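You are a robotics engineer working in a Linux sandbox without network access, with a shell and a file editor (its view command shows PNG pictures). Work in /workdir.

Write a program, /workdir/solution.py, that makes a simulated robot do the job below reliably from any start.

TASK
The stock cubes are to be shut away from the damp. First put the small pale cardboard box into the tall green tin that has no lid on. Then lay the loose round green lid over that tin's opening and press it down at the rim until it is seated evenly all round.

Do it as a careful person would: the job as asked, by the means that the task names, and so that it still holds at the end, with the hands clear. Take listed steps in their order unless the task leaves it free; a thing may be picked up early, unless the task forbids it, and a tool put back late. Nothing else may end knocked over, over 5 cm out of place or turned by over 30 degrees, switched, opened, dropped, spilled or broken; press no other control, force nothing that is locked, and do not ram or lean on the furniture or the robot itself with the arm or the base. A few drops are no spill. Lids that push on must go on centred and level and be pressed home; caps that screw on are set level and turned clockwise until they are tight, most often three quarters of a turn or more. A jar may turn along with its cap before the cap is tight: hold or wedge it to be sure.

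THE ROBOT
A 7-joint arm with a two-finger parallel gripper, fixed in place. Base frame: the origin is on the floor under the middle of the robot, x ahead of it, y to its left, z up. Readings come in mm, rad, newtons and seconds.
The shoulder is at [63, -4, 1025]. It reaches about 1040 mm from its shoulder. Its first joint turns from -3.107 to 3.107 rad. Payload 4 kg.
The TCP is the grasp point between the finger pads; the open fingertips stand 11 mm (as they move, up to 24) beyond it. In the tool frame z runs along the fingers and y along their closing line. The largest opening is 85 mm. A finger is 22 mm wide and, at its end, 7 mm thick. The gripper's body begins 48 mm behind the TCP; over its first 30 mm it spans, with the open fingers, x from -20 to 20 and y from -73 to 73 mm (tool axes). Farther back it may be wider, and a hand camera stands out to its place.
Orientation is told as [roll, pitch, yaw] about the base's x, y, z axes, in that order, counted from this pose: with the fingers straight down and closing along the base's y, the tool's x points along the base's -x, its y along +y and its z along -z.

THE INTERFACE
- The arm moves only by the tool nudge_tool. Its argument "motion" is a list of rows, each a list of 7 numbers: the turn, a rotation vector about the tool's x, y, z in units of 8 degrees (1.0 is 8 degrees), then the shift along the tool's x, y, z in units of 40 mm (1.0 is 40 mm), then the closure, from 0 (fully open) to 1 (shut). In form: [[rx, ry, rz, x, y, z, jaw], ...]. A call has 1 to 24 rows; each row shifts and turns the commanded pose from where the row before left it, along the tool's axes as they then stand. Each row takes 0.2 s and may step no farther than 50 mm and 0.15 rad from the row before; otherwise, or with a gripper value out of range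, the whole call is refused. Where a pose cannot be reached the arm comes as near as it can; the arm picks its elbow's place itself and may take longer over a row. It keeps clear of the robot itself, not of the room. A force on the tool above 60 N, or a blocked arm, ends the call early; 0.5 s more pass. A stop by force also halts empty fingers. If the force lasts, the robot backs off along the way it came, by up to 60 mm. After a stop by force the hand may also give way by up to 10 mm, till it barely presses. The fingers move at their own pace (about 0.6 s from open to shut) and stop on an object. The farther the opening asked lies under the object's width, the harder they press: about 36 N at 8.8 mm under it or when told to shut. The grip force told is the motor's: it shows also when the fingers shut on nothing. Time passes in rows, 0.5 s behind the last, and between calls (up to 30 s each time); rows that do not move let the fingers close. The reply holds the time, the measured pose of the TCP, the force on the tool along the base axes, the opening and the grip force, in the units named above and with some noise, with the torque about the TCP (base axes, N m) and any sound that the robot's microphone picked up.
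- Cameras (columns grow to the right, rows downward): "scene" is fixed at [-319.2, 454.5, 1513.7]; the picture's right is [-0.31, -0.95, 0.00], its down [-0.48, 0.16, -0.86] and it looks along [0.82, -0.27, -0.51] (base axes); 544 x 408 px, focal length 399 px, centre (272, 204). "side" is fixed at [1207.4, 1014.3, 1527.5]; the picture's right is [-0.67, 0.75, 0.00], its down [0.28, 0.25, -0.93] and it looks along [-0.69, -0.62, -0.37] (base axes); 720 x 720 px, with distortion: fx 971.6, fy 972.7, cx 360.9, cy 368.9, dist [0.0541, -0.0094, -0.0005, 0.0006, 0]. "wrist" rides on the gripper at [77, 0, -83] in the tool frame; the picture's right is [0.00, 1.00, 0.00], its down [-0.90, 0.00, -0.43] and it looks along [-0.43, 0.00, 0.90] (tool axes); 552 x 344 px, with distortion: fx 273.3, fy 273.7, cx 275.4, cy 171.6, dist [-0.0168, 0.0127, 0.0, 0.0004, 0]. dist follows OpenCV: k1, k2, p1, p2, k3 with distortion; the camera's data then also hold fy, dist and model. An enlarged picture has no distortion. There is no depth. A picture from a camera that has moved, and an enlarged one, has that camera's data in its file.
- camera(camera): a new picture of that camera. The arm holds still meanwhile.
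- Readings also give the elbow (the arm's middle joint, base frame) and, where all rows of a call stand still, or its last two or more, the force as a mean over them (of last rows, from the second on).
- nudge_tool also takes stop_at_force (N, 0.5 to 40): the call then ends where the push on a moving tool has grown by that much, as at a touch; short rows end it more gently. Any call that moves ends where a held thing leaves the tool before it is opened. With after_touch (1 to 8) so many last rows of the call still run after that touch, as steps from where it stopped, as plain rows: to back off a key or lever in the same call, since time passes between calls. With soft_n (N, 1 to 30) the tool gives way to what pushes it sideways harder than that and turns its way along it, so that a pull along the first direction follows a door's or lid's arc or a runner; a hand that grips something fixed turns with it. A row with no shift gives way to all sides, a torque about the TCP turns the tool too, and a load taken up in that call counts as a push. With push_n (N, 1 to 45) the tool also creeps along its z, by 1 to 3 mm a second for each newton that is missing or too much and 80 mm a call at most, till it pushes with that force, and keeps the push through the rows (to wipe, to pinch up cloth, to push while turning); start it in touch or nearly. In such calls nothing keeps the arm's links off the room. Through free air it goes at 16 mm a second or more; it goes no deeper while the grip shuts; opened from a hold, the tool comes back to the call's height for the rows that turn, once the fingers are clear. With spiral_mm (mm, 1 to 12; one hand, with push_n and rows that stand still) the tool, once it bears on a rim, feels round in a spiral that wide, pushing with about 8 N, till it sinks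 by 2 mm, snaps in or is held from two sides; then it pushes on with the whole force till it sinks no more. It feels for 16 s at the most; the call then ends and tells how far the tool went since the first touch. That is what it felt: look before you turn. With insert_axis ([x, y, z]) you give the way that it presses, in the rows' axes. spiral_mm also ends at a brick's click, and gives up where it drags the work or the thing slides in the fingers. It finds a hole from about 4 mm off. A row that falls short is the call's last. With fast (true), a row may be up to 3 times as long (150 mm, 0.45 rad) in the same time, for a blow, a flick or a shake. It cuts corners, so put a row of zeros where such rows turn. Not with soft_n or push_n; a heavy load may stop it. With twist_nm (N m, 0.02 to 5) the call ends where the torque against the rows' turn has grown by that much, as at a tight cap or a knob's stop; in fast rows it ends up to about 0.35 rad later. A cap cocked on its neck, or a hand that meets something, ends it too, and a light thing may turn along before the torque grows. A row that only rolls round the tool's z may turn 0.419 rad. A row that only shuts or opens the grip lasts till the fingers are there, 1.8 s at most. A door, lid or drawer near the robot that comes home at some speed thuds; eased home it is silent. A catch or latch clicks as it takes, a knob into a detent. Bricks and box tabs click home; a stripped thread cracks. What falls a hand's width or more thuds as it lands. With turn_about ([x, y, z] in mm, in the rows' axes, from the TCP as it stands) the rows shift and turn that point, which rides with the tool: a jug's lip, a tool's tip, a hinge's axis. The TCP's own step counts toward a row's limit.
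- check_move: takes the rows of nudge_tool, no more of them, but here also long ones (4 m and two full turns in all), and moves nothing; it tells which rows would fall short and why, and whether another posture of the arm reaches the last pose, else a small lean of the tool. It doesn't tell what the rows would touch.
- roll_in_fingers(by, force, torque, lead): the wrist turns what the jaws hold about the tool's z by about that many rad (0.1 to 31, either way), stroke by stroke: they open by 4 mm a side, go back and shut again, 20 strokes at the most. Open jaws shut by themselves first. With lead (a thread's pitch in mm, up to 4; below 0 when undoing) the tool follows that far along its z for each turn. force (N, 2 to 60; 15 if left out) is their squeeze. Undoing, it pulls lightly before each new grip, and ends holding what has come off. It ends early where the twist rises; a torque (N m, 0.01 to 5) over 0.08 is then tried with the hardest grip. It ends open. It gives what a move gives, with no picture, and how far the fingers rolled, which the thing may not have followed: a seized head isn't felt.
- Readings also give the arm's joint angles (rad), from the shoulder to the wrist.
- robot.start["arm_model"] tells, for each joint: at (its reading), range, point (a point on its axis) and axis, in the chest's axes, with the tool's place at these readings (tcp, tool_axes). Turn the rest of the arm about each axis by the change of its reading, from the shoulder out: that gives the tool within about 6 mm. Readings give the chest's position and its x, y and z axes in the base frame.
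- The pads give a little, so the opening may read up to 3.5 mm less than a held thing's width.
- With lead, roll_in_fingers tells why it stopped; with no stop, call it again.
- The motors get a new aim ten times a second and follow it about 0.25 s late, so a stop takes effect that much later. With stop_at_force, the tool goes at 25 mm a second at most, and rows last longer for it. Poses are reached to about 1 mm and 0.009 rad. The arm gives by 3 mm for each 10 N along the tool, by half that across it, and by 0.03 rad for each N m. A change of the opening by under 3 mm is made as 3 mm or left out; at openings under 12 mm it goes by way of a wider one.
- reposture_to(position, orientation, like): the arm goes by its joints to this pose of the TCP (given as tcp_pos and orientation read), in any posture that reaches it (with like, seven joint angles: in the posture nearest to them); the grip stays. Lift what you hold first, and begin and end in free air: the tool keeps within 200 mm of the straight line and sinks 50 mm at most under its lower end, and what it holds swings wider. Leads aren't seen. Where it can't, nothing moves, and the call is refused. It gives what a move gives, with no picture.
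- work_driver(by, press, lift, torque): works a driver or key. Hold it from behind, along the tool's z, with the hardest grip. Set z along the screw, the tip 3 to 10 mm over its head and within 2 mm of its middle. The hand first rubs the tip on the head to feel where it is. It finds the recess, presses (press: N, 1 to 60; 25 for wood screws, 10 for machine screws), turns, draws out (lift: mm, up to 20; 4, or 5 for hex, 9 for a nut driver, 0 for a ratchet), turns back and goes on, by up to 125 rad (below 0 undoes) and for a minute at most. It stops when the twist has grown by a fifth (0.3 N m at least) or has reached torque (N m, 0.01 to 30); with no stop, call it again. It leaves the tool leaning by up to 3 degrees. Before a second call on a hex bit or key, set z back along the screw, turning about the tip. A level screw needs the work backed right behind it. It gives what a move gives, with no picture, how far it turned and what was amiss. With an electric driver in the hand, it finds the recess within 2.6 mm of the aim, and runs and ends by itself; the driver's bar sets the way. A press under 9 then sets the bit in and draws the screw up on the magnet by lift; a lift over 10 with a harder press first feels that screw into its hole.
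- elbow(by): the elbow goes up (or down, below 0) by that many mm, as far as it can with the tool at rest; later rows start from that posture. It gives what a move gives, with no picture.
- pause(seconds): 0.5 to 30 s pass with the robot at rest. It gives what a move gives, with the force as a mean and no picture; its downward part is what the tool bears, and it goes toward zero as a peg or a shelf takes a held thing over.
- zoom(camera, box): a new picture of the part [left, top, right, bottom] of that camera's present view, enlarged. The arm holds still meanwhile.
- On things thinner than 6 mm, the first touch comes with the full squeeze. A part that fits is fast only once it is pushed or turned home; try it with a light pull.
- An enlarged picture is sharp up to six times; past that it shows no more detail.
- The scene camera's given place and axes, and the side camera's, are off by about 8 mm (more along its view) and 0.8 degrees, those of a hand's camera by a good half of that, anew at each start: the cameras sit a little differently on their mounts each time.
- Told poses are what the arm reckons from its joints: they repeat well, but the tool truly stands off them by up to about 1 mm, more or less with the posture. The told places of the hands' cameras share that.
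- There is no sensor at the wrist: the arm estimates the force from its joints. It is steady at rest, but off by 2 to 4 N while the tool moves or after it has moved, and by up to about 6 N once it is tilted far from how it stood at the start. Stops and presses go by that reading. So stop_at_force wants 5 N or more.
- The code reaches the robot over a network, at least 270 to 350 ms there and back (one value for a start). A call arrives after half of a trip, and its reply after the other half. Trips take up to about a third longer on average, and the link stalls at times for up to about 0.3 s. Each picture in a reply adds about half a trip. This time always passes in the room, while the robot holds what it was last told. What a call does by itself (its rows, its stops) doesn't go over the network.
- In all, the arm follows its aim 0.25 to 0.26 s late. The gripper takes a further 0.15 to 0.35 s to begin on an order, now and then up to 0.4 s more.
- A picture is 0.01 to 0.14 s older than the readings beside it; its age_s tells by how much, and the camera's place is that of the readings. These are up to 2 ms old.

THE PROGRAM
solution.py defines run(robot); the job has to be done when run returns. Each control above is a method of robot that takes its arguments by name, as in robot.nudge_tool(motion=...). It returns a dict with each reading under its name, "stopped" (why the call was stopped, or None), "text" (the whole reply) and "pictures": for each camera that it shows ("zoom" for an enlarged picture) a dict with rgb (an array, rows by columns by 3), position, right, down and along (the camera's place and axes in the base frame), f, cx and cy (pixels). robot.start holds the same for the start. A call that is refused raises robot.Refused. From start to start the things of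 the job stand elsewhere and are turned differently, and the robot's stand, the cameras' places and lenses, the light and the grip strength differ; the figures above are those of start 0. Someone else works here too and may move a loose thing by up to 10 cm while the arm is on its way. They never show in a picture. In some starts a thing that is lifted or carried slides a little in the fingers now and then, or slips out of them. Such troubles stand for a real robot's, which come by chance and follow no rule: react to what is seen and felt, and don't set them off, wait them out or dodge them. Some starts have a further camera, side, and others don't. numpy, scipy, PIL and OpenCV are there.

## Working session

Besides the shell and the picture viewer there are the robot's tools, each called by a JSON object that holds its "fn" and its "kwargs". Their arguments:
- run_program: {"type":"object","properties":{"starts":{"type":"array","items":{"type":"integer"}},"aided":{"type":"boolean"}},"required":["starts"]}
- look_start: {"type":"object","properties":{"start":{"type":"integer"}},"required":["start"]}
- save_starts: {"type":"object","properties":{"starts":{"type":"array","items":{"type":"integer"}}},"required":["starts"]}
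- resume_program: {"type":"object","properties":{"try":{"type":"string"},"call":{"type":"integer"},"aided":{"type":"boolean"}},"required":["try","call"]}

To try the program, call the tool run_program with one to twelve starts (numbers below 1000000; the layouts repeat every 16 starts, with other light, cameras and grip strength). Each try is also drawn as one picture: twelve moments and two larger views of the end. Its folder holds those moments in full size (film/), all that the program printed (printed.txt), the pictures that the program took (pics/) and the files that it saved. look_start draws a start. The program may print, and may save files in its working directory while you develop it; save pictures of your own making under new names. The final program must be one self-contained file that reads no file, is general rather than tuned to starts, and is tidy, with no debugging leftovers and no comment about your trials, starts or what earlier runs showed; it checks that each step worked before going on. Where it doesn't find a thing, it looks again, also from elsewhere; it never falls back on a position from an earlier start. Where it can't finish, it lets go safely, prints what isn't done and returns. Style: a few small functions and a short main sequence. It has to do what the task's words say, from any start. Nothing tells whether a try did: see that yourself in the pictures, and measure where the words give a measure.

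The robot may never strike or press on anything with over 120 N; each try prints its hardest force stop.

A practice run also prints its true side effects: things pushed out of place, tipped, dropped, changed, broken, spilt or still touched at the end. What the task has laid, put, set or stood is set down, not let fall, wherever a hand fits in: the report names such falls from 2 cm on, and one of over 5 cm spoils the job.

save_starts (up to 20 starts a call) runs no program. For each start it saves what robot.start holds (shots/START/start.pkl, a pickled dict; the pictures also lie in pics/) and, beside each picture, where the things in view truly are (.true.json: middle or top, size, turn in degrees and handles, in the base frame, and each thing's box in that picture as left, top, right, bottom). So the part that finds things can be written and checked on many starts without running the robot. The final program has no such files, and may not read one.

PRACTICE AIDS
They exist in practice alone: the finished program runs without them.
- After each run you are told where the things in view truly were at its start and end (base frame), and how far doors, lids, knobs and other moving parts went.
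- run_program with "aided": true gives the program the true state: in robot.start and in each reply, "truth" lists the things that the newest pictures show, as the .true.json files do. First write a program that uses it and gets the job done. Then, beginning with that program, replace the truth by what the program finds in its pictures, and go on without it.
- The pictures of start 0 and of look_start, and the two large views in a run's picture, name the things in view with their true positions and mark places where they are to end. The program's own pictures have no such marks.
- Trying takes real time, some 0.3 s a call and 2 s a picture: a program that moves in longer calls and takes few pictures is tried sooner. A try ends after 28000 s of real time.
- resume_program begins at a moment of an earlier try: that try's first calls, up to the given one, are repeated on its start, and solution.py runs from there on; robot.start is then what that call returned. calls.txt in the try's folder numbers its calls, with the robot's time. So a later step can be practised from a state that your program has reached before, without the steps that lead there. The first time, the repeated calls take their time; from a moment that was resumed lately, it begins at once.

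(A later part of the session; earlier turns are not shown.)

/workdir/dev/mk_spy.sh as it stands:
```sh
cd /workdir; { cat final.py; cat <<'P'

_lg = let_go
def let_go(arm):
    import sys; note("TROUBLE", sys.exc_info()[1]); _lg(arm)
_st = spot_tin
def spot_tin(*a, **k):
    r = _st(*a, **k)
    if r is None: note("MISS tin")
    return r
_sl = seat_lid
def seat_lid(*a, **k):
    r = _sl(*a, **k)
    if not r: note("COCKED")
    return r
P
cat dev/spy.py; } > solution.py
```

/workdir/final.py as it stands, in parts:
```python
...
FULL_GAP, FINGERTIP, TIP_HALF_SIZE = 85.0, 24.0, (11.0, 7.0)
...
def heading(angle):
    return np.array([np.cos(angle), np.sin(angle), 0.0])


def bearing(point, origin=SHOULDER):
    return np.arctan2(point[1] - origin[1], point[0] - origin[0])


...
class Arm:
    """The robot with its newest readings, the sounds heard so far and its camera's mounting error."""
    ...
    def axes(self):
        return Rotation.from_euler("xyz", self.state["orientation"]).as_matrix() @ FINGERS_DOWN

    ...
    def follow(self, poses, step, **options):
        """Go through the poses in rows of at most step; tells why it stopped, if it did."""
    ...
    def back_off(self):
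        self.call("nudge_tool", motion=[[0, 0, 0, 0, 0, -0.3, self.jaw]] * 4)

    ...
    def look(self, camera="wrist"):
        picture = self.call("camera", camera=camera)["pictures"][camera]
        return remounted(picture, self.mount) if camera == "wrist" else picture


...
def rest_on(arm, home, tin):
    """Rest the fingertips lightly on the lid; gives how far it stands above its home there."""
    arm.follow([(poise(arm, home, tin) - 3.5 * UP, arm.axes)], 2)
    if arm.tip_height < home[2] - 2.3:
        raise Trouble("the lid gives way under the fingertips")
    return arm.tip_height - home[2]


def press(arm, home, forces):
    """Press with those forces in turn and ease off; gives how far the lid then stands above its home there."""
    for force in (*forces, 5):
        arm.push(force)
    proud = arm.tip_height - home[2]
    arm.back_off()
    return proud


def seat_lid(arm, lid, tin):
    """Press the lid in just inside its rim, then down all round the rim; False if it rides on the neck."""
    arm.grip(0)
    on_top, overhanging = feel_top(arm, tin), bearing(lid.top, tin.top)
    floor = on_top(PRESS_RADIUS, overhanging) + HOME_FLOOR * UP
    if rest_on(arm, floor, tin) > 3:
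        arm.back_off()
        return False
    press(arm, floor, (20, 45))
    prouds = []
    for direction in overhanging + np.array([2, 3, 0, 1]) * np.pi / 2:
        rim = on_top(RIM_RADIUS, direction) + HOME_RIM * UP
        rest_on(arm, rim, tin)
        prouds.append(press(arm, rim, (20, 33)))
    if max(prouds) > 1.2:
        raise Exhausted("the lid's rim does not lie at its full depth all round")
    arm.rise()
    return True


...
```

```bash
cd /workdir; grep -hn "^def " src_old*/*.py src/*.py 2>/dev/null | sed 's/.*def //' | cut -d'(' -f1 | sort -u | tr '\n' ' '; echo; for s in 110_start4146 110_start4149 109_start4139 110_start4153 110_start4157; do echo == $s; grep -B4 "# COCKED" runs/$s/log.txt | sed 's/persist\/shut_tin\///; s/ J \[.*\] / /' | cut -c1-170; done; grep -h "rest_on/follow\|rest_on nudge" runs/110_start4150/log.txt | cut -c1-170
```

```text
apart at_height back_off bearing best_grasp best_match box_grasps bring_over calibrate camera_axes channels circle_edges clearance close_in distances drop_in elbow_for feel feel_top find_tin greenness guess_tin heading held_pose hole_edges hole_misses hover last_joint lay_lid leaned let_go level_grid lid_grasps lid_on locate look_down paint paleness persist pinch poise polar press press_lid press_rim put_in put_on rated rectangle remounted rest_on ring robust_fit run sample search seat_lid shows_box shut_tin spokes spot_box spot_held_lid spot_laid_lid spot_lid spot_outline spot_tin stow_box survey take_box take_lid tilt_of tin_places tool_axes turn yaw_of 
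== 110_start4146
90 192.5 seat_lid/seat_lid/rest_on/poise/move nudge {'motion': 22} [493.9, 422.7, 1112.5] [-0.016, -0.002, 2.354] F [-0.4, 0.0, 0.8] gap 0.0 32.6  
91 193.6 seat_lid/seat_lid/rest_on/poise/move nudge {'motion': 1} [493.6, 422.3, 1103.0] [-0.017, -0.002, 2.354] F [-1.9, -0.1, 1.0] gap 0.0 32.3  
92 196.4 seat_lid/seat_lid/rest_on nudge {'motion': 10} [493.6, 421.2, 1091.2] [-0.031, -0.002, 2.354] F [-0.9, -0.6, 11.1] gap 0.0 33.1  
93 198.1 seat_lid/seat_lid/back_off nudge {'motion': 4} [492.7, 420.9, 1130.9] [-0.023, -0.002, 2.355] F [-1.1, -0.5, 0.5] gap 0.0 32.4  
   # COCKED
--
151 323.0 seat_lid/seat_lid/rest_on/poise/move nudge {'motion': 5} [397.3, 386.2, 1111.2] [0.007, 0.0, -1.576] F [-1.4, 0.1, 1.3] gap 0.0 34.6  
152 324.1 seat_lid/seat_lid/rest_on/poise/move nudge {'motion': 1} [397.7, 386.2, 1102.5] [-0.006, -0.002, -1.567] F [-0.9, 0.7, 0.5] gap 0.0 34.4  
153 326.9 seat_lid/seat_lid/rest_on nudge {'motion': 10} [398.0, 386.2, 1091.7] [0.004, 0.004, -1.567] F [-2.0, -0.1, 12.3] gap 0.0 33.1  
154 328.6 seat_lid/seat_lid/back_off nudge {'motion': 4} [397.9, 386.2, 1131.3] [-0.003, -0.002, -1.567] F [-0.7, -0.5, 0.1] gap 0.0 34.5  
   # COCKED
--
205 439.1 seat_lid/seat_lid/rest_on/poise/move elbow {'by': 100} [414.5, 346.2, 1111.1] [-0.007, -0.002, 2.36] F [-0.7, 0.7, 1.5] gap 0.0 34.5  ['out of reach, approached
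206 440.2 seat_lid/seat_lid/rest_on/poise/move nudge {'motion': 1} [414.8, 345.6, 1102.9] [0.005, -0.002, 2.351] F [-0.4, 0.5, 1.2] gap 0.0 34.6  
207 443.1 seat_lid/seat_lid/rest_on nudge {'motion': 10} [414.8, 345.8, 1091.1] [-0.004, -0.001, 2.352] F [-1.3, -0.7, 13.4] gap 0.0 33.0  
208 444.7 seat_lid/seat_lid/back_off nudge {'motion': 4} [415.1, 345.0, 1130.4] [0.004, 0.0, 2.351] F [-2.9, 0.6, 0.8] gap 0.0 34.2  
   # COCKED
== 110_start4149
97 195.2 seat_lid/seat_lid/rest_on/poise/move nudge {'motion': 7} [518.3, 307.4, 1112.1] [0.005, -0.002, -1.099] F [0.7, -1.3, 0.4] gap 0.0 31.1  
98 196.2 seat_lid/seat_lid/rest_on/poise/move nudge {'motion': 1} [518.8, 307.0, 1103.6] [-0.003, 0.004, -1.112] F [0.7, -0.3, 0.8] gap 0.0 30.6  
99 199.1 seat_lid/seat_lid/rest_on nudge {'motion': 10} [518.7, 306.9, 1091.3] [0.007, 0.004, -1.112] F [0.8, -0.8, 12.3] gap 0.0 32.8  
100 200.7 seat_lid/seat_lid/back_off nudge {'motion': 4} [518.7, 306.8, 1130.7] [-0.004, 0.003, -1.112] F [-0.8, 0.2, -0.8] gap 0.0 31.2  
   # COCKED
== 109_start4139
107 238.4 seat_lid/seat_lid/rest_on/poise/move nudge {'motion': 7} [540.5, 273.7, 1113.5] [-0.002, -0.004, -1.251] F [0.6, -2.7, -1.0] gap 0.0 17.2  
108 239.5 seat_lid/seat_lid/rest_on/poise/move nudge {'motion': 1} [540.2, 274.2, 1103.2] [0.0, 0.002, -1.252] F [-2.7, -2.0, -0.4] gap 0.0 17.3  
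109 242.4 seat_lid/seat_lid/rest_on nudge {'motion': 10} [539.5, 273.5, 1093.2] [0.009, 0.005, -1.251] F [-1.9, -0.1, 12.3] gap 0.0 11.7  
110 244.3 seat_lid/seat_lid/back_off nudge {'motion': 4} [540.3, 272.8, 1132.3] [0.0, 0.002, -1.251] F [1.8, -2.7, -3.6] gap 0.0 17.2  
   # COCKED
== 110_start4153
140 314.5 seat_lid/seat_lid/rest_on/poise/move nudge {'motion': 6} [613.0, 350.4, 1111.9] [0.18, 0.018, -1.101] F [0.1, 1.7, 0.1] gap 0.0 22.5  
141 315.6 seat_lid/seat_lid/rest_on/poise/move nudge {'motion': 1} [614.8, 349.0, 1104.5] [0.178, 0.019, -1.103] F [-0.5, 1.6, -0.4] gap 0.0 22.4  
142 318.6 seat_lid/seat_lid/rest_on nudge {'motion': 11} [615.2, 350.0, 1093.0] [0.19, 0.019, -1.105] F [-0.6, -0.6, 10.5] gap 0.0 22.3  
143 320.3 seat_lid/seat_lid/back_off nudge {'motion': 4} [608.2, 346.7, 1130.0] [0.178, 0.019, -1.103] F [-0.6, 0.7, 0.4] gap 0.0 22.7  
   # COCKED
== 110_start4157
143 311.3 seat_lid/seat_lid/rest_on/poise/move nudge {'motion': 8} [539.1, 196.6, 1112.1] [0.0, 0.005, -2.555] F [0.3, 0.0, -0.2] gap 0.0 15.8  
144 312.4 seat_lid/seat_lid/rest_on/poise/move nudge {'motion': 1} [540.4, 196.6, 1102.1] [0.0, -0.01, -2.553] F [-0.4, 0.0, 0.2] gap 0.0 15.6  
145 315.2 seat_lid/seat_lid/rest_on nudge {'motion': 10} [538.9, 195.5, 1091.3] [0.004, -0.002, -2.553] F [-0.8, 0.2, 12.9] gap 0.0 12.6  
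146 316.9 seat_lid/seat_lid/back_off nudge {'motion': 4} [539.3, 195.8, 1130.1] [0.0, -0.007, -2.555] F [0.3, -0.3, -0.8] gap 0.0 15.5  
   # COCKED
93 193.8 persist/shut_tin/seat_lid/seat_lid/rest_on nudge {'motion': 10} [481.5, 328.9, 1088.5] [0.0, 0.004, -1.576] F [0.3, -0.6, 7.8] gap 0.0 23.2 J [0.6, 0.6, -0.2, 1.
101 209.5 persist/shut_tin/seat_lid/seat_lid/rest_on nudge {'motion': 10} [342.2, 328.9, 1094.8] [0.002, 0.001, -1.571] F [-1.1, 0.4, 5.6] gap 0.0 23.2 J [0.7, 0.3, -0.2,
109 227.3 persist/shut_tin/seat_lid/seat_lid/rest_on nudge {'motion': 11} [423.6, 247.0, 1094.7] [-0.005, 0.007, 3.138] F [-0.9, -1.9, 5.6] gap 0.0 23.4 J [0.6, 0.3, 0.1,
117 245.0 persist/shut_tin/seat_lid/seat_lid/rest_on nudge {'motion': 10} [506.2, 329.4, 1094.7] [0.009, 0.002, -1.571] F [0.6, -0.8, 4.9] gap 0.0 23.1 J [0.5, 0.6, -0.2,
125 262.6 persist/shut_tin/seat_lid/seat_lid/rest_on nudge {'motion': 10} [424.2, 410.7, 1094.8] [0.003, 0.002, -3.135] F [-0.9, -1.8, 5.2] gap 0.0 23.1 J [0.9, 0.6, 0.0,
```

```bash
cd /workdir; cat > dev/t_slide.py <<'E'

def rel(arm):
    arm.look("scene"); t = {x["name"].split()[-1]: x for x in arm.state["truth"]}
    if "lid" not in t: arm.look(); t = {x["name"].split()[-1]: x for x in arm.state["truth"]}
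    return np.array(t["tin"]["centre"]), np.array(t["lid"]["centre"]), t["lid"]["tilt"]
def run(robot):
    arm = Arm(robot); arm.jaw = 1.0
    t, l, tilt = rel(arm); print(t, l - t, tilt, arm.tcp, arm.state["force"])
    d = heading(bearing(t, arm.tcp + FINGERTIP * arm.axes[:, 2])); print("dir", d.round(2))
    for k in range(4):
        arm.follow([(arm.tcp + 2 * d, arm.axes)], 0.6)
        t, l, tilt = rel(arm); print(t, l - t, tilt, arm.tcp, arm.state["force"])
E
cat final.py dev/t_slide.py > solution.py
```

```text
(no output)
```

{"fn": "resume_program", "kwargs": {"try": "110_start4146", "call": 92, "aided": true}}

```text
start 4146: the program ran to its end; ended at 206 s after 9 calls; force stops 0; side effects: old tin/cap is still touched; picture: runs/111_start4146/film.png
truly, at the start (base frame, mm): stock cube box middle [576.0, 213.0, 756.0], turned -34.0 degrees; stained cracker tin middle [453.0, 382.0, 894.0], turned 135.0 degrees
truly, at the end (base frame, mm): stock cube box middle [475.0, 373.0, 760.0], turned -23.0 degrees; stained cracker tin middle [453.0, 382.0, 894.0], turned 135.0 degrees; stained tin lid middle [452.0, 381.0, 1068.0], turned -120.0 degrees; drying rice cake middle [636.0, 461.0, 727.0], turned -159.0 degrees; drying rice cake middle [680.0, 417.0, 728.0], turned 59.0 degrees; drying rice cake middle [633.0, 549.0, 727.0], turned -34.0 degrees; drying rice cake middle [679.0, 501.0, 727.0], turned -150.0 degrees; drying rice cake middle [722.0, 375.0, 727.0], turned -56.0 degrees; drying rice cake middle [723.0, 461.0, 727.0], turned -147.0 degrees; drying rice cake middle [674.0, 591.0, 727.0], turned 44.0 degrees; drying rice cake middle [721.0, 541.0, 727.0], turned 57.0 degrees; drying rice cake middle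 [632.0, 643.0, 728.0], turned -115.0 degrees
truly, parts that move: dial turns from 0 (shut) to 355 (open) degrees: 0 at the start, 0 to 0 on the way, 0 at the end
[453. 382. 894.] [  1.   2. 176.] 1 [ 493.5  421.2 1091.3] [-0.9, -0.6, 11.1]
dir [-0.72 -0.7   0.  ]
[453. 382. 894.] [  1.   2. 176.] 1 [ 492.7  420.5 1091.2] [2.1, 1.6, 11.8]
[453. 382. 894.] [ -1.   0. 174.] 0 [ 490.7  418.9 1088.3] [-0.2, 0.7, 8.4]
[453. 382. 894.] [ -1.  -1. 174.] 1 [ 490.5  418.3 1088.1] [1.9, 2.0, 8.2]
[453. 382. 894.] [ -1.  -1. 174.] 1 [ 489.4  417.1 1087.9] [1.8, 3.4, 7.9]
```

{"fn": "resume_program", "kwargs": {"try": "110_start4149", "call": 99, "aided": true}}

```text
start 4149: the program ran to its end; ended at 208 s after 9 calls; force stops 0; side effects: old tin/cap is still touched; picture: runs/112_start4149/film.png
truly, at the start (base frame, mm): stock cube box middle [583.0, 63.0, 756.0], turned -57.0 degrees; stained cracker tin middle [467.0, 281.0, 894.0], turned -56.0 degrees
truly, at the end (base frame, mm): stock cube box middle [463.0, 284.0, 760.0], turned -30.0 degrees; stained cracker tin middle [467.0, 281.0, 894.0], turned -56.0 degrees; stained tin lid middle [467.0, 280.0, 1069.0], turned -130.0 degrees; drying rice cake middle [687.0, 340.0, 727.0], turned -56.0 degrees; drying rice cake middle [687.0, 426.0, 727.0], turned -147.0 degrees; drying rice cake middle [735.0, 379.0, 728.0], turned -167.0 degrees; drying rice cake middle [686.0, 506.0, 727.0], turned 57.0 degrees
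truly, parts that move: dial turns from 0 (shut) to 355 (open) degrees: 0 at the start, 0 to 0 on the way, 0 at the end
[467. 281. 894.] [  2.   1. 176.] 1 [ 518.5  306.8 1091.2] [0.8, -0.8, 12.3]
dir [-0.89 -0.45  0.  ]
[467. 281. 894.] [  2.   1. 176.] 1 [ 518.3  306.7 1091.2] [4.5, 1.3, 11.6]
[467. 281. 894.] [  0.   0. 174.] 0 [ 515.4  305.9 1088.7] [0.6, -0.7, 9.0]
[467. 281. 894.] [  0.  -1. 175.] 1 [ 515.   305.3 1088.6] [4.4, 2.0, 8.4]
[467. 281. 894.] [  0.  -1. 175.] 1 [ 512.8  304.1 1088.8] [5.0, 2.6, 8.2]
```

{"fn": "resume_program", "kwargs": {"try": "109_start4139", "call": 109, "aided": true}}

```text
start 4139: the program ran to its end; ended at 252 s after 9 calls; force stops 0; side effects: old tin/cap is still touched; picture: runs/113_start4139/film.png
truly, at the start (base frame, mm): stock cube box middle [716.0, 1.0, 756.0], turned -83.0 degrees; stained cracker tin middle [595.0, 293.0, 895.0], turned -60.0 degrees
truly, at the end (base frame, mm): stock cube box middle [625.0, 291.0, 761.0], turned -43.0 degrees; stained cracker tin middle [597.0, 292.0, 895.0], turned -60.0 degrees; stained tin lid middle [594.0, 288.0, 1071.0], turned -135.0 degrees; drying rice cake middle [707.0, 461.0, 727.0], turned -159.0 degrees; drying rice cake middle [751.0, 417.0, 728.0], turned 59.0 degrees; drying rice cake middle [662.0, 507.0, 727.0], turned 109.0 degrees
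truly, parts that move: dial turns from 0 (shut) to 355 (open) degrees: 0 at the start, 0 to 0 on the way, 0 at the end
[595. 293. 895.] [ -6.  -3. 176.] 2 [ 539.5  273.3 1093. ] [-1.9, -0.1, 12.3]
dir [0.94 0.33 0.  ]
[596. 293. 895.] [ -5.  -4. 176.] 2 [ 541.1  272.9 1093.3] [-2.2, -2.1, 11.4]
[596. 292. 895.] [ -3.  -3. 176.] 2 [ 542.8  272.2 1093.4] [-3.2, -4.7, 12.4]
[597. 292. 895.] [ -3.  -3. 176.] 3 [ 544.6  272.7 1093.7] [-4.5, -5.1, 12.8]
[597. 292. 895.] [ -3.  -4. 176.] 3 [ 546.4  273.6 1093.8] [-6.3, -5.3, 12.0]
```

```bash
cd /workdir; python3 - <<'E'
s=open('final.py').read()
a='''def press(arm, home, forces):'''
b='''def ease_in(arm, floor, tin):
    """Feel whether the lid lies in the neck; if it rides on it, slide it inward and feel again."""
    if rest_on(arm, floor, tin) <= 3:
        return True
    arm.follow([(arm.tcp + 4.5 * heading(bearing(tin.top, floor)), arm.axes)], 0.6)
    arm.back_off()
    return rest_on(arm, floor, tin) <= 3


def press(arm, home, forces):'''
assert a in s; s=s.replace(a,b)
a="    if rest_on(arm, floor, tin) > 3:\n"
b="    if not ease_in(arm, floor, tin):\n"
assert a in s; s=s.replace(a,b)
open('final.py','w').write(s)
E
sh dev/mk_spy.sh; python3 -c "import ast;ast.parse(open('/workdir/solution.py').read())"
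```

```text
(no output)
```

{"fn": "run_program", "kwargs": {"starts": [4146,4149,4139,4153,4157,3128,5158,5159,5160,5161,5162,5163], "aided": true}}

```text
start 4146: the program ran to its end; ended at 279 s after 131 calls; force stops 0; side effects: none; picture: runs/114_start4146/film.png
truly, at the start (base frame, mm): stock cube box middle [576.0, 213.0, 756.0], turned -34.0 degrees; stained cracker tin middle [453.0, 382.0, 894.0], turned 135.0 degrees
truly, at the end (base frame, mm): stock cube box middle [465.0, 382.0, 760.0], turned -25.0 degrees; stained cracker tin middle [453.0, 382.0, 894.0], turned 135.0 degrees; stained tin lid middle [453.0, 382.0, 1066.0], turned -121.0 degrees
truly, parts that move: dial turns from 0 (shut) to 355 (open) degrees: 0 at the start, 0 to 0 on the way, 0 at the end
The box is in the tin, and the lid is seated all round.

start 4149: the program ran to its end; ended at 279 s after 134 calls; force stops 0; side effects: none; picture: runs/114_start4149/film.png
truly, at the start (base frame, mm): stock cube box middle [583.0, 63.0, 756.0], turned -57.0 degrees; stained cracker tin middle [467.0, 281.0, 894.0], turned -56.0 degrees
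truly, at the end (base frame, mm): stock cube box middle [466.0, 285.0, 760.0], turned -31.0 degrees; stained cracker tin middle [468.0, 281.0, 894.0], turned -56.0 degrees; stained tin lid middle [467.0, 281.0, 1066.0], turned -130.0 degrees
truly, parts that move: dial turns from 0 (shut) to 355 (open) degrees: 0 at the start, 0 to 0 on the way, 0 at the end
The box is in the tin, and the lid is seated all round.

start 4139: the program ran to its end; ended at 320 s after 145 calls; force stops 0; side effects: none; picture: runs/114_start4139/film.png
truly, at the start (base frame, mm): stock cube box middle [716.0, 1.0, 756.0], turned -83.0 degrees; stained cracker tin middle [595.0, 293.0, 895.0], turned -60.0 degrees
truly, at the end (base frame, mm): stock cube box middle [605.0, 295.0, 761.0], turned -43.0 degrees; stained cracker tin middle [595.0, 293.0, 895.0], turned -60.0 degrees; stained tin lid middle [593.0, 292.0, 1068.0], turned -137.0 degrees
truly, parts that move: dial turns from 0 (shut) to 355 (open) degrees: 0 at the start, 0 to 0 on the way, 0 at the end
The box is in the tin, and the lid is seated all round.

start 4153: the program ran to its end; ended at 336 s after 152 calls; force stops 0; side effects: none; picture: runs/114_start4153/film.png
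truly, at the start (base frame, mm): stock cube box middle [798.0, 116.0, 756.0], turned -28.0 degrees; stained cracker tin middle [566.0, 330.0, 895.0], turned -54.0 degrees
truly, at the end (base frame, mm): stock cube box middle [566.0, 326.0, 761.0], turned 151.0 degrees; stained cracker tin middle [566.0, 330.0, 895.0], turned -54.0 degrees; stained tin lid middle [564.0, 329.0, 1068.0], turned -129.0 degrees
truly, parts that move: dial turns from 0 (shut) to 355 (open) degrees: 0 at the start, 0 to 0 on the way, 0 at the end; kitchen scale tare button slides from 0 (shut) to 2 (open) mm: -0 at the start, -0 to -0 on the way, -0 at the end
The box is in the tin, and the lid is seated all round.

start 4157: the program ran to its end; ended at 725 s after 323 calls; force stops 1, the hardest at 60 N; side effects: none; picture: runs/114_start4157/film.png
truly, at the start (base frame, mm): stock cube box middle [587.0, 24.0, 756.0], turned -62.0 degrees; stained cracker tin middle [507.0, 244.0, 894.0], turned -54.0 degrees
truly, at the end (base frame, mm): stock cube box middle [508.0, 241.0, 760.0], turned -38.0 degrees; stained cracker tin middle [512.0, 239.0, 894.0], turned -56.0 degrees; stained tin lid middle [512.0, 239.0, 1066.0], turned 72.0 degrees
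truly, parts that move: dial turns from 0 (shut) to 355 (open) degrees: 0 at the start, 0 to 0 on the way, 0 at the end
The box is in the tin, and the lid is seated all round.

start 3128: the program ran to its end; ended at 298 s after 144 calls; force stops 0; side effects: none; picture: runs/114_start3128/film.png
truly, at the start (base frame, mm): stock cube box middle [687.0, 169.0, 756.0], turned -117.0 degrees; stained cracker tin middle [507.0, 330.0, 894.0], turned -22.0 degrees
truly, at the end (base frame, mm): stock cube box middle [477.0, 345.0, 760.0], turned 151.0 degrees; stained cracker tin middle [507.0, 330.0, 894.0], turned -22.0 degrees; stained tin lid middle [508.0, 330.0, 1066.0], turned -128.0 degrees
truly, parts that move: dial turns from 0 (shut) to 355 (open) degrees: 0 at the start, 0 to 0 on the way, 0 at the end
The box is in the tin, and the lid is seated all round.

start 5158: the program ran to its end; ended at 306 s after 143 calls; force stops 0; side effects: none; picture: runs/114_start5158/film.png
truly, at the start (base frame, mm): stock cube box middle [570.0, 115.0, 756.0], turned 32.0 degrees; stained cracker tin middle [426.0, 328.0, 894.0], turned 153.0 degrees
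truly, at the end (base frame, mm): stock cube box middle [425.0, 328.0, 760.0], turned -25.0 degrees; stained cracker tin middle [426.0, 328.0, 894.0], turned 153.0 degrees; stained tin lid middle [425.0, 329.0, 1066.0], turned -123.0 degrees
truly, parts that move: dial turns from 0 (shut) to 355 (open) degrees: 0 at the start, 0 to 0 on the way, 0 at the end
The box is in the tin, and the lid is seated all round.

start 5159: the program ran to its end; ended at 283 s after 131 calls; force stops 0; side effects: none; picture: runs/114_start5159/film.png
truly, at the start (base frame, mm): stock cube box middle [683.0, 219.0, 756.0], turned -29.0 degrees; stained cracker tin middle [364.0, 371.0, 894.0], turned -146.0 degrees
truly, at the end (base frame, mm): stock cube box middle [362.0, 371.0, 760.0], turned -11.0 degrees; stained cracker tin middle [364.0, 371.0, 894.0], turned -146.0 degrees; stained tin lid middle [365.0, 372.0, 1066.0], turned -115.0 degrees
truly, parts that move: dial turns from 0 (shut) to 355 (open) degrees: 0 at the start, 0 to 0 on the way, 0 at the end
The box is in the tin, and the lid is seated all round.

start 5160: the program ran to its end; ended at 275 s after 133 calls; force stops 0; side effects: none; picture: runs/114_start5160/film.png
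truly, at the start (base frame, mm): stock cube box middle [687.0, 169.0, 756.0], turned -117.0 degrees; stained cracker tin middle [507.0, 330.0, 894.0], turned -22.0 degrees
truly, at the end (base frame, mm): stock cube box middle [468.0, 354.0, 760.0], turned 145.0 degrees; stained cracker tin middle [507.0, 331.0, 894.0], turned -22.0 degrees; stained tin lid middle [507.0, 330.0, 1068.0], turned -138.0 degrees
truly, parts that move: dial turns from 0 (shut) to 355 (open) degrees: 0 at the start, 0 to 0 on the way, 0 at the end
The box is in the tin, and the lid is seated all round.

start 5161: the program ran to its end; ended at 362 s after 168 calls; force stops 0; side effects: none; picture: runs/114_start5161/film.png
truly, at the start (base frame, mm): stock cube box middle [798.0, 116.0, 756.0], turned -28.0 degrees; stained cracker tin middle [566.0, 330.0, 895.0], turned -54.0 degrees
truly, at the end (base frame, mm): stock cube box middle [559.0, 336.0, 737.0], turned -31.0 degrees; stained cracker tin middle [566.0, 330.0, 895.0], turned -54.0 degrees; stained tin lid middle [563.0, 329.0, 1068.0], turned -131.0 degrees
truly, parts that move: dial turns from 0 (shut) to 355 (open) degrees: 0 at the start, 0 to 0 on the way, 0 at the end; kitchen scale tare button slides from 0 (shut) to 2 (open) mm: -0 at the start, -0 to -0 on the way, -0 at the end
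The box is in the tin, and the lid is seated all round.

start 5162: the program ran to its end; ended at 273 s after 127 calls; force stops 0; side effects: none; picture: runs/114_start5162/film.png
truly, at the start (base frame, mm): stock cube box middle [710.0, 215.0, 758.0], turned -75.0 degrees; stained cracker tin middle [432.0, 276.0, 894.0], turned 46.0 degrees
truly, at the end (base frame, mm): stock cube box middle [427.0, 280.0, 760.0], turned -29.0 degrees; stained cracker tin middle [432.0, 277.0, 894.0], turned 46.0 degrees; stained tin lid middle [433.0, 277.0, 1066.0], turned -128.0 degrees
truly, parts that move: dial turns from 0 (shut) to 355 (open) degrees: 0 at the start, 0 to 0 on the way, 0 at the end
The box is in the tin, and the lid is seated all round.

start 5163: the program ran to its end; ended at 274 s after 129 calls; force stops 0; side effects: none; picture: runs/114_start5163/film.png
truly, at the start (base frame, mm): stock cube box middle [716.0, 1.0, 756.0], turned -83.0 degrees; stained cracker tin middle [595.0, 293.0, 895.0], turned -60.0 degrees
truly, at the end (base frame, mm): stock cube box middle [603.0, 290.0, 761.0], turned -39.0 degrees; stained cracker tin middle [595.0, 293.0, 895.0], turned -60.0 degrees; stained tin lid middle [593.0, 292.0, 1068.0], turned -136.0 degrees
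truly, parts that move: dial turns from 0 (shut) to 355 (open) degrees: 0 at the start, 0 to 0 on the way, 0 at the end
The box is in the tin, and the lid is seated all round.
```

```bash
cd /workdir; awk '$1>=46 || /#/' runs/114_start5160/log.txt | sed 's/persist\/shut_tin\///; s/seat_lid\/seat_lid/seat/; s/ J \[[^]]*\] / /; s/(.box.[^)]*), //; s/, .insert_axis.: \[[^]]*\]//' | cut -c1-210
```

```text
46 91.4 take_lid/close_in/hover/travel/move nudge {'motion': 9} [289.4, 609.3, 836.2] [0.005, 0.0, -2.677] F [-0.7, -0.6, -1.7] gap 85.3 0.0  
47 take_lid/close_in/look camera {'camera': 'wrist'}  [('tin', [507.0, 330.0, 894.0], -22.0, 0), ('lid', [325.0, 537.0, 724.0], 135.0, 0)]
48 94.5 take_lid/pinch/grip nudge {'motion': 5} [289.6, 609.3, 836.0] [0.005, 0.002, -2.677] F [-1.1, -0.7, -0.9] gap 27.5 0.1  
49 95.7 take_lid/pinch/move nudge {'motion': 2} [289.3, 612.2, 766.6] [-0.005, -0.002, -2.675] F [0.1, -0.2, -1.9] gap 27.5 0.0  
50 99.3 take_lid/pinch/touch nudge {'motion': 14, 'stop_at_force': 6} [289.0, 612.3, 747.0] [-0.005, -0.002, -2.677] F [-0.8, 0.8, -2.4] gap 27.5 0.1  
51 101.5 take_lid/pinch/take/grip nudge {'motion': 5} [289.0, 612.3, 747.1] [-0.003, -0.002, -2.677] F [-0.8, 0.4, -2.5] gap 7.2 40.4  
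52 103.1 take_lid/move nudge {'motion': 4} [288.8, 612.2, 821.8] [-0.005, -0.002, -2.677] F [0.4, 0.3, -4.0] gap 7.2 40.0  
53 104.2 bring_over/move nudge {'motion': 1} [288.2, 613.9, 820.9] [0.005, -0.001, -2.677] F [-0.2, 0.4, -4.9] gap 7.2 39.7  
54 108.4 bring_over/move nudge {'motion': 17} [287.5, 611.4, 1223.3] [-0.297, 0.295, -2.723] F [-2.0, 0.3, -5.5] gap 7.2 39.6  
55 111.7 bring_over/move nudge {'motion': 12} [474.1, 403.8, 1226.0] [-0.059, 0.201, -2.682] F [0.2, 0.8, -2.1] gap 7.2 39.9  
56 115.7 put_on/locate/aim/travel/move nudge {'motion': 16} [482.3, 293.5, 1225.4] [0.105, 0.002, -0.948] F [-0.7, 1.4, -3.0] gap 7.2 39.4  
57 put_on/locate/look camera {'camera': 'wrist'}  [('tin', [507.0, 330.0, 894.0], -22.0, 0), ('lid', [551.0, 337.0, 1204.0], -129.0, 1)]
58 put_on/look camera {'camera': 'wrist'}  [('tin', [507.0, 330.0, 894.0], -22.0, 0), ('lid', [550.0, 338.0, 1205.0], -129.0, 1)]
59 118.6 put_on/move nudge {'motion': 5} [440.1, 283.4, 1126.2] [0.131, 0.016, -0.932] F [0.2, -1.4, -3.3] gap 7.2 40.0  
60 119.6 put_on/move nudge {'motion': 1} [440.9, 284.4, 1104.9] [0.134, 0.009, -0.932] F [0.2, -0.1, -3.2] gap 7.2 39.8  
61 122.8 put_on/touch nudge {'motion': 14, 'stop_at_force': 6} [440.5, 284.6, 1092.6] [0.133, 0.009, -0.932] F [-0.3, 0.8, -1.4] gap 6.7 39.6 stopped in row 12: the force on the tool changed by as much as was a
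62 125.0 put_on/release/grip nudge {'motion': 5} [441.1, 284.6, 1093.5] [0.133, 0.007, -0.932] F [-0.1, 1.2, -0.1] gap 18.8 0.1  
63 126.0 put_on/move nudge {'motion': 1} [440.9, 284.8, 1123.0] [0.133, 0.009, -0.932] F [0.1, 0.2, -2.0] gap 18.8 0.0  
64 128.6 lid_on/look_down/grip nudge {'motion': 5} [441.0, 285.0, 1122.7] [0.133, 0.009, -0.932] F [0.7, -0.6, -1.2] gap 85.3 0.1  
65 129.8 lid_on/look_down/aim/travel/rise/move nudge {'motion': 2} [441.1, 284.7, 1167.4] [0.133, 0.009, -0.932] F [-0.7, -0.2, -3.5] gap 85.3 0.0  
66 131.3 lid_on/look_down/aim/travel/move nudge {'motion': 3} [492.2, 308.5, 1234.9] [0.156, 0.002, -0.932] F [-0.7, 0.6, -2.1] gap 85.3 0.1  
67 lid_on/look_down/look camera {'camera': 'wrist'}  [('tin', [507.0, 330.0, 894.0], -22.0, 0), ('lid', [509.0, 330.0, 1070.0], -129.0, 1)]
68 134.7 seat/grip nudge {'motion': 5} [492.1, 308.5, 1235.9] [0.157, 0.0, -0.932] F [-1.5, 0.4, -1.9] gap 0.0 32.2  
69 135.7 seat/feel_top/poise/move nudge {'motion': 1} [492.1, 308.5, 1236.0] [0.157, 0.0, -0.932] F [-1.4, 0.3, -1.9] gap 0.0 32.1  
70 139.9 seat/feel_top/poise/move nudge {'motion': 17} [469.2, 430.4, 1116.7] [-0.002, 0.0, -2.744] F [-0.5, -1.7, -2.5] gap 0.0 31.8  
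71 140.9 seat/feel_top/poise/move nudge {'motion': 1} [468.9, 428.3, 1108.1] [-0.002, 0.0, -2.742] F [-0.4, -1.7, -2.9] gap 0.0 32.0  
72 145.0 seat/feel_top/touch nudge {'motion': 19, 'stop_at_force': 6} [468.3, 429.9, 1091.5] [-0.002, 0.0, -2.742] F [-1.2, -1.1, -3.3] gap 0.0 32.3 stopped in row 16: the force on the tool changed by as much a
73 147.4 seat/feel_top/push nudge {'motion': 8, 'push_n': 6} [468.2, 429.7, 1091.5] [-0.007, 0.007, -2.742] F [-0.5, -0.5, 6.7] gap 0.0 30.2  
74 148.4 seat/feel_top/poise/move nudge {'motion': 1} [469.0, 430.0, 1108.8] [-0.002, 0.0, -2.742] F [-1.5, 1.3, -3.4] gap 0.0 32.2  
75 149.5 seat/feel_top/poise/move nudge {'motion': 1} [468.0, 430.6, 1116.4] [-0.007, 0.005, -2.742] F [-1.4, 0.5, -2.8] gap 0.0 32.0  
76 153.4 seat/feel_top/poise/move nudge {'motion': 15} [410.3, 281.8, 1118.0] [0.0, 0.0, -1.164] F [-0.7, 0.3, -0.9] gap 0.0 32.1  
77 154.4 seat/feel_top/poise/move nudge {'motion': 1} [409.3, 282.1, 1108.0] [-0.001, 0.0, -1.166] F [-1.5, 2.0, -1.0] gap 0.0 32.1  
78 158.1 seat/feel_top/touch nudge {'motion': 19, 'stop_at_force': 6} [409.2, 282.5, 1091.6] [-0.001, 0.0, -1.166] F [-0.9, 0.2, -1.3] gap 0.0 32.7 stopped in row 15: the force on the tool changed by as much as
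79 160.5 seat/feel_top/push nudge {'motion': 8, 'push_n': 6} [409.1, 282.6, 1091.6] [0.004, 0.0, -1.166] F [-1.4, -0.3, 5.1] gap 0.0 30.0  
80 161.5 seat/feel_top/poise/move nudge {'motion': 1} [409.4, 282.5, 1112.5] [0.0, 0.0, -1.166] F [2.1, -1.5, -2.1] gap 0.0 32.4  
81 162.6 seat/feel_top/poise/move nudge {'motion': 1} [409.1, 282.5, 1116.8] [0.007, -0.005, -1.174] F [0.7, -1.9, -3.6] gap 0.0 32.3  
82 166.4 seat/feel_top/poise/move nudge {'motion': 15} [556.4, 223.8, 1116.9] [-0.005, -0.002, -2.742] F [0.8, -0.2, -4.1] gap 0.0 32.3  
83 167.4 seat/feel_top/poise/move nudge {'motion': 1} [556.6, 223.7, 1108.2] [0.0, 0.002, -2.74] F [1.9, -2.1, -2.2] gap 0.0 32.4  
84 171.3 seat/feel_top/touch nudge {'motion': 19, 'stop_at_force': 6} [556.3, 224.1, 1091.5] [0.002, 0.004, -2.738] F [-2.1, -0.3, -2.8] gap 0.0 29.6 stopped in row 15: the force on the tool changed by as much 
85 173.7 seat/feel_top/push nudge {'motion': 8, 'push_n': 6} [556.2, 224.0, 1091.5] [0.002, 0.008, -2.739] F [-2.4, -0.5, 5.7] gap 0.0 29.8  
86 174.8 seat/feel_top/poise/move nudge {'motion': 1} [557.0, 223.5, 1110.2] [0.009, 0.002, -2.738] F [-1.1, 0.1, -1.9] gap 0.0 32.1  
87 175.8 seat/feel_top/poise/move nudge {'motion': 1} [556.0, 223.9, 1116.2] [0.002, 0.007, -2.738] F [-1.6, 0.0, -1.9] gap 0.0 31.8  
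88 179.8 seat/feel_top/poise/move nudge {'motion': 15} [612.1, 368.7, 1115.8] [0.203, 0.043, -1.162] F [-1.1, 1.0, -3.6] gap 0.0 32.3  
89 180.8 seat/feel_top/poise/move nudge {'motion': 1} [611.1, 367.5, 1109.2] [0.199, 0.038, -1.164] F [-1.1, -0.8, -2.8] gap 0.0 31.6  
90 184.7 seat/feel_top/touch nudge {'motion': 20, 'stop_at_force': 6} [611.6, 366.6, 1092.1] [0.199, 0.038, -1.164] F [0.9, 1.1, -1.9] gap 0.0 32.1 stopped in row 16: the force on the tool changed by as much as
91 187.2 seat/feel_top/push nudge {'motion': 8, 'push_n': 6} [611.4, 366.6, 1091.9] [0.208, 0.037, -1.164] F [1.1, 1.3, 5.6] gap 0.0 32.3  
92 188.2 seat/ease_in/rest_on/poise/move nudge {'motion': 1} [611.3, 367.3, 1103.2] [0.199, 0.042, -1.164] F [-0.1, -1.2, -2.6] gap 0.0 32.1  
93 189.2 seat/ease_in/rest_on/poise/move nudge {'motion': 1} [611.8, 366.4, 1112.1] [0.206, 0.036, -1.164] F [-1.9, -1.2, -3.2] gap 0.0 32.3  
94 192.9 seat/ease_in/rest_on/poise/move nudge {'motion': 14} [486.9, 377.3, 1110.9] [0.002, 0.004, -2.679] F [-0.3, 0.7, -2.7] gap 0.0 32.6  
95 193.9 seat/ease_in/rest_on/poise/move nudge {'motion': 1} [486.6, 376.9, 1102.1] [0.002, 0.005, -2.679] F [-1.3, -0.7, -1.3] gap 0.0 32.0  
96 196.7 seat/ease_in/rest_on nudge {'motion': 10} [488.1, 378.2, 1087.9] [-0.001, 0.004, -2.679] F [-0.6, -1.9, 5.2] gap 0.0 29.5  
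97 199.1 seat/press/push nudge {'motion': 8, 'push_n': 20} [488.1, 377.9, 1087.4] [-0.005, 0.016, -2.679] F [-0.4, -1.5, 19.6] gap 0.0 29.7  
98 201.5 seat/press/push nudge {'motion': 8, 'push_n': 45} [487.9, 377.7, 1087.2] [-0.011, 0.028, -2.679] F [-1.3, -2.9, 44.1] gap 0.0 30.2  
99 203.9 seat/press/push nudge {'motion': 8, 'push_n': 5} [488.3, 378.1, 1087.8] [-0.002, 0.003, -2.679] F [0.9, -0.7, 5.0] gap 0.0 29.3  
100 205.7 seat/press/back_off nudge {'motion': 4} [488.5, 378.2, 1130.4] [0.003, 0.0, -2.681] F [2.0, -0.7, -1.0] gap 0.0 32.4  
101 206.7 seat/rest_on/poise/move nudge {'motion': 1} [488.6, 378.5, 1130.2] [0.003, -0.002, -2.681] F [1.8, -0.9, -1.3] gap 0.0 32.0  
102 208.4 seat/rest_on/poise/move nudge {'motion': 4} [549.2, 252.5, 1118.7] [-0.003, 0.003, -2.679] F [-1.0, 0.1, -1.0] gap 0.0 32.6  
103 209.4 seat/rest_on/poise/move nudge {'motion': 1} [549.8, 253.2, 1109.5] [0.006, -0.002, -2.679] F [0.0, 0.5, -2.1] gap 0.0 32.1  
104 212.2 seat/rest_on nudge {'motion': 10} [549.9, 253.4, 1094.2] [0.003, 0.002, -2.679] F [0.5, -1.2, 3.1] gap 0.0 32.5  
105 214.7 seat/press/push nudge {'motion': 8, 'push_n': 20} [549.7, 253.2, 1092.0] [0.002, 0.011, -2.677] F [-0.4, -1.2, 19.1] gap 0.0 31.8  
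106 217.1 seat/press/push nudge {'motion': 8, 'push_n': 33} [549.5, 253.1, 1091.6] [0.004, 0.018, -2.677] F [-1.1, -1.7, 32.2] gap 0.0 30.0  
107 219.5 seat/press/push nudge {'motion': 8, 'push_n': 5} [549.9, 253.3, 1091.5] [0.004, 0.002, -2.679] F [-0.4, -2.2, 4.8] gap 0.0 30.3  
108 221.1 seat/press/back_off nudge {'motion': 4} [549.5, 253.2, 1134.5] [0.004, -0.002, -2.679] F [0.1, 0.2, -2.9] gap 0.0 32.1  
109 222.1 seat/rest_on/poise/move nudge {'motion': 1} [549.6, 253.3, 1134.5] [0.004, -0.002, -2.679] F [0.0, 0.4, -2.7] gap 0.0 31.7  
110 225.9 seat/rest_on/poise/move nudge {'motion': 15} [583.8, 361.9, 1119.5] [0.131, 0.023, -1.108] F [1.6, 0.2, -2.6] gap 0.0 32.1  
111 226.9 seat/rest_on/poise/move nudge {'motion': 1} [582.8, 361.3, 1109.5] [0.124, 0.016, -1.107] F [0.4, 0.7, -4.0] gap 0.0 32.2  
112 229.8 seat/rest_on nudge {'motion': 10} [584.0, 361.6, 1094.9] [0.129, 0.018, -1.106] F [1.6, -1.4, 2.1] gap 0.0 31.7  
113 232.2 seat/press/push nudge {'motion': 8, 'push_n': 20} [583.7, 361.4, 1094.5] [0.147, 0.019, -1.107] F [0.1, -2.7, 19.7] gap 0.0 32.0  
114 234.6 seat/press/push nudge {'motion': 8, 'push_n': 33} [583.3, 360.8, 1094.0] [0.162, 0.021, -1.106] F [-1.2, -3.5, 33.1] gap 0.0 32.2  
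115 237.0 seat/press/push nudge {'motion': 8, 'push_n': 5} [584.1, 361.2, 1094.5] [0.133, 0.017, -1.107] F [1.2, -2.0, 4.6] gap 0.0 32.2  
116 238.6 seat/press/back_off nudge {'motion': 4} [579.5, 357.7, 1134.3] [0.123, 0.019, -1.107] F [-1.2, 0.8, -1.0] gap 0.0 31.8  
117 239.6 seat/rest_on/poise/move nudge {'motion': 1} [579.3, 357.5, 1133.9] [0.153, 0.016, -1.105] F [-0.1, 0.7, -0.9] gap 0.0 31.7  
118 243.4 seat/rest_on/poise/move nudge {'motion': 15} [475.5, 400.1, 1119.8] [-0.005, 0.006, -2.675] F [0.4, 1.4, -1.6] gap 0.0 31.6  
119 244.4 seat/rest_on/poise/move nudge {'motion': 1} [475.9, 399.7, 1110.2] [0.0, -0.002, -2.674] F [0.9, -0.6, -3.4] gap 0.0 31.8  
120 247.2 seat/rest_on nudge {'motion': 10} [475.9, 399.6, 1098.2] [-0.005, 0.005, -2.672] F [-1.3, -0.1, 9.0] gap 0.0 32.1  
121 249.7 seat/press/push nudge {'motion': 8, 'push_n': 20} [475.6, 399.5, 1097.2] [-0.009, 0.014, -2.672] F [-1.8, -0.7, 19.4] gap 0.0 31.9  
122 252.1 seat/press/push nudge {'motion': 8, 'push_n': 33} [477.0, 397.2, 1092.9] [-0.012, 0.026, -2.676] F [0.9, -3.1, 33.3] gap 0.0 31.7  
123 254.5 seat/press/push nudge {'motion': 8, 'push_n': 5} [477.3, 397.7, 1093.1] [0.002, 0.005, -2.676] F [0.2, -4.0, 5.0] gap 0.0 31.8  
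124 256.1 seat/press/back_off nudge {'motion': 4} [476.3, 399.4, 1135.9] [-0.002, -0.002, -2.677] F [-0.5, 1.4, -3.1] gap 0.0 32.1  
125 257.2 seat/rest_on/poise/move nudge {'motion': 1} [477.0, 399.7, 1135.5] [-0.002, 0.005, -2.677] F [-0.1, 0.2, -3.1] gap 0.0 32.2  
126 261.0 seat/rest_on/poise/move nudge {'motion': 15} [439.1, 289.6, 1119.4] [0.002, 0.004, -1.105] F [-1.2, 0.9, -2.4] gap 0.0 32.5  
127 262.0 seat/rest_on/poise/move nudge {'motion': 1} [439.4, 289.9, 1110.3] [0.002, 0.002, -1.107] F [-2.1, 0.8, -2.5] gap 0.0 31.9  
128 264.8 seat/rest_on nudge {'motion': 10} [439.2, 290.2, 1095.6] [0.002, 0.0, -1.105] F [-1.7, -1.7, 4.3] gap 0.0 30.1  
129 267.2 seat/press/push nudge {'motion': 8, 'push_n': 20} [440.0, 290.8, 1094.3] [0.012, 0.0, -1.105] F [-1.8, -1.8, 19.6] gap 0.0 29.6  
130 269.6 seat/press/push nudge {'motion': 8, 'push_n': 33} [439.8, 290.7, 1094.2] [0.021, 0.0, -1.105] F [-2.4, -2.8, 32.9] gap 0.0 29.6  
131 272.1 seat/press/push nudge {'motion': 8, 'push_n': 5} [439.8, 290.5, 1094.7] [0.002, -0.002, -1.105] F [-0.6, 0.0, 5.1] gap 0.0 29.6  
132 273.7 seat/press/back_off nudge {'motion': 4} [439.7, 290.2, 1139.3] [0.004, -0.002, -1.105] F [0.0, 1.4, -4.2] gap 0.0 32.2  
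133 274.7 seat/rise/move nudge {'motion': 1} [439.1, 289.9, 1167.2] [0.002, -0.002, -1.105] F [0.4, -1.3, -3.0] gap 0.0 32.5  
```

```bash
cd /workdir; grep -B6 -A3 -i "force on the tool\( \)*\(rose\|above\|went\|exce\)\|60 N\|60.0" runs/114_start4157/log.txt | grep -v "\[.*60.0" | head -5; grep -B1 '   #' runs/114_start4157/log.txt | grep -v '^--' | awk '/^   #/{print p" |"$0; next}{p=$1" "$3}' | cut -c1-200
```

```text
32 75.1 persist/stow_box/put_in/touch nudge {'motion': 24, 'stop_at_force': 6} [507.5, 243.9, 1030.4] [0.003, -0.002, 2.503] F [-0.5, -0.7, 0.0] gap 23.7 13.0 J [0.7, 0.5, 0.3, 1.3, -0.1, 1.4, -1.0]  
33 77.3 persist/stow_box/put_in/touch nudge {'motion': 7, 'stop_at_force': 6} [507.5, 243.6, 995.6] [0.003, -0.002, 2.503] F [0.0, -0.3, 0.5] gap 23.7 12.8 J [0.7, 0.5, 0.3, 1.3, -0.1, 1.3, -1.0]  
34 79.6 persist/stow_box/put_in/release/grip nudge {'motion': 5} [507.6, 243.6, 996.1] [0.003, -0.002, 2.503] F [0.1, -0.6, 0.7] gap 35.1 0.0 J [0.7, 0.5, 0.3, 1.3, -0.1, 1.3, -1.0]  ['heard: thud']
35 82.2 persist/stow_box/put_in/rise/move nudge {'motion': 5} [506.3, 244.2, 1168.3] [0.003, -0.002, 2.503] F [0.9, -0.6, -1.4] gap 35.1 0.1 J [0.6, 0.5, 0.3, 0.8, -0.1, 1.9, -1.1]  
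36 84.8 persist/stow_box/look_down/grip nudge {'motion': 5} [506.4, 244.2, 1168.2] [0.003, -0.002, 2.503] F [0.9, -0.5, -1.5] gap 85.2 0.1 J [0.6, 0.5, 0.3, 0.8, -0.1, 1.9, -1.1]  
54 persist/shut_tin/bring_over/move |   # TROUBLE the load slipped out of the fingers
73 persist/shut_tin/take_lid/move |   # TROUBLE the load slipped out of the fingers
92 persist/shut_tin/take_lid/move |   # TROUBLE the load slipped out of the fingers
121 persist/shut_tin/put_on/touch |   # TROUBLE the load slipped out of the fingers
160 persist/shut_tin/seat_lid/seat_lid/back_off |   # COCKED
216 persist/shut_tin/seat_lid/seat_lid/back_off |   # COCKED
234 persist/shut_tin/put_on/move |   # TROUBLE the load slipped out of the fingers
```

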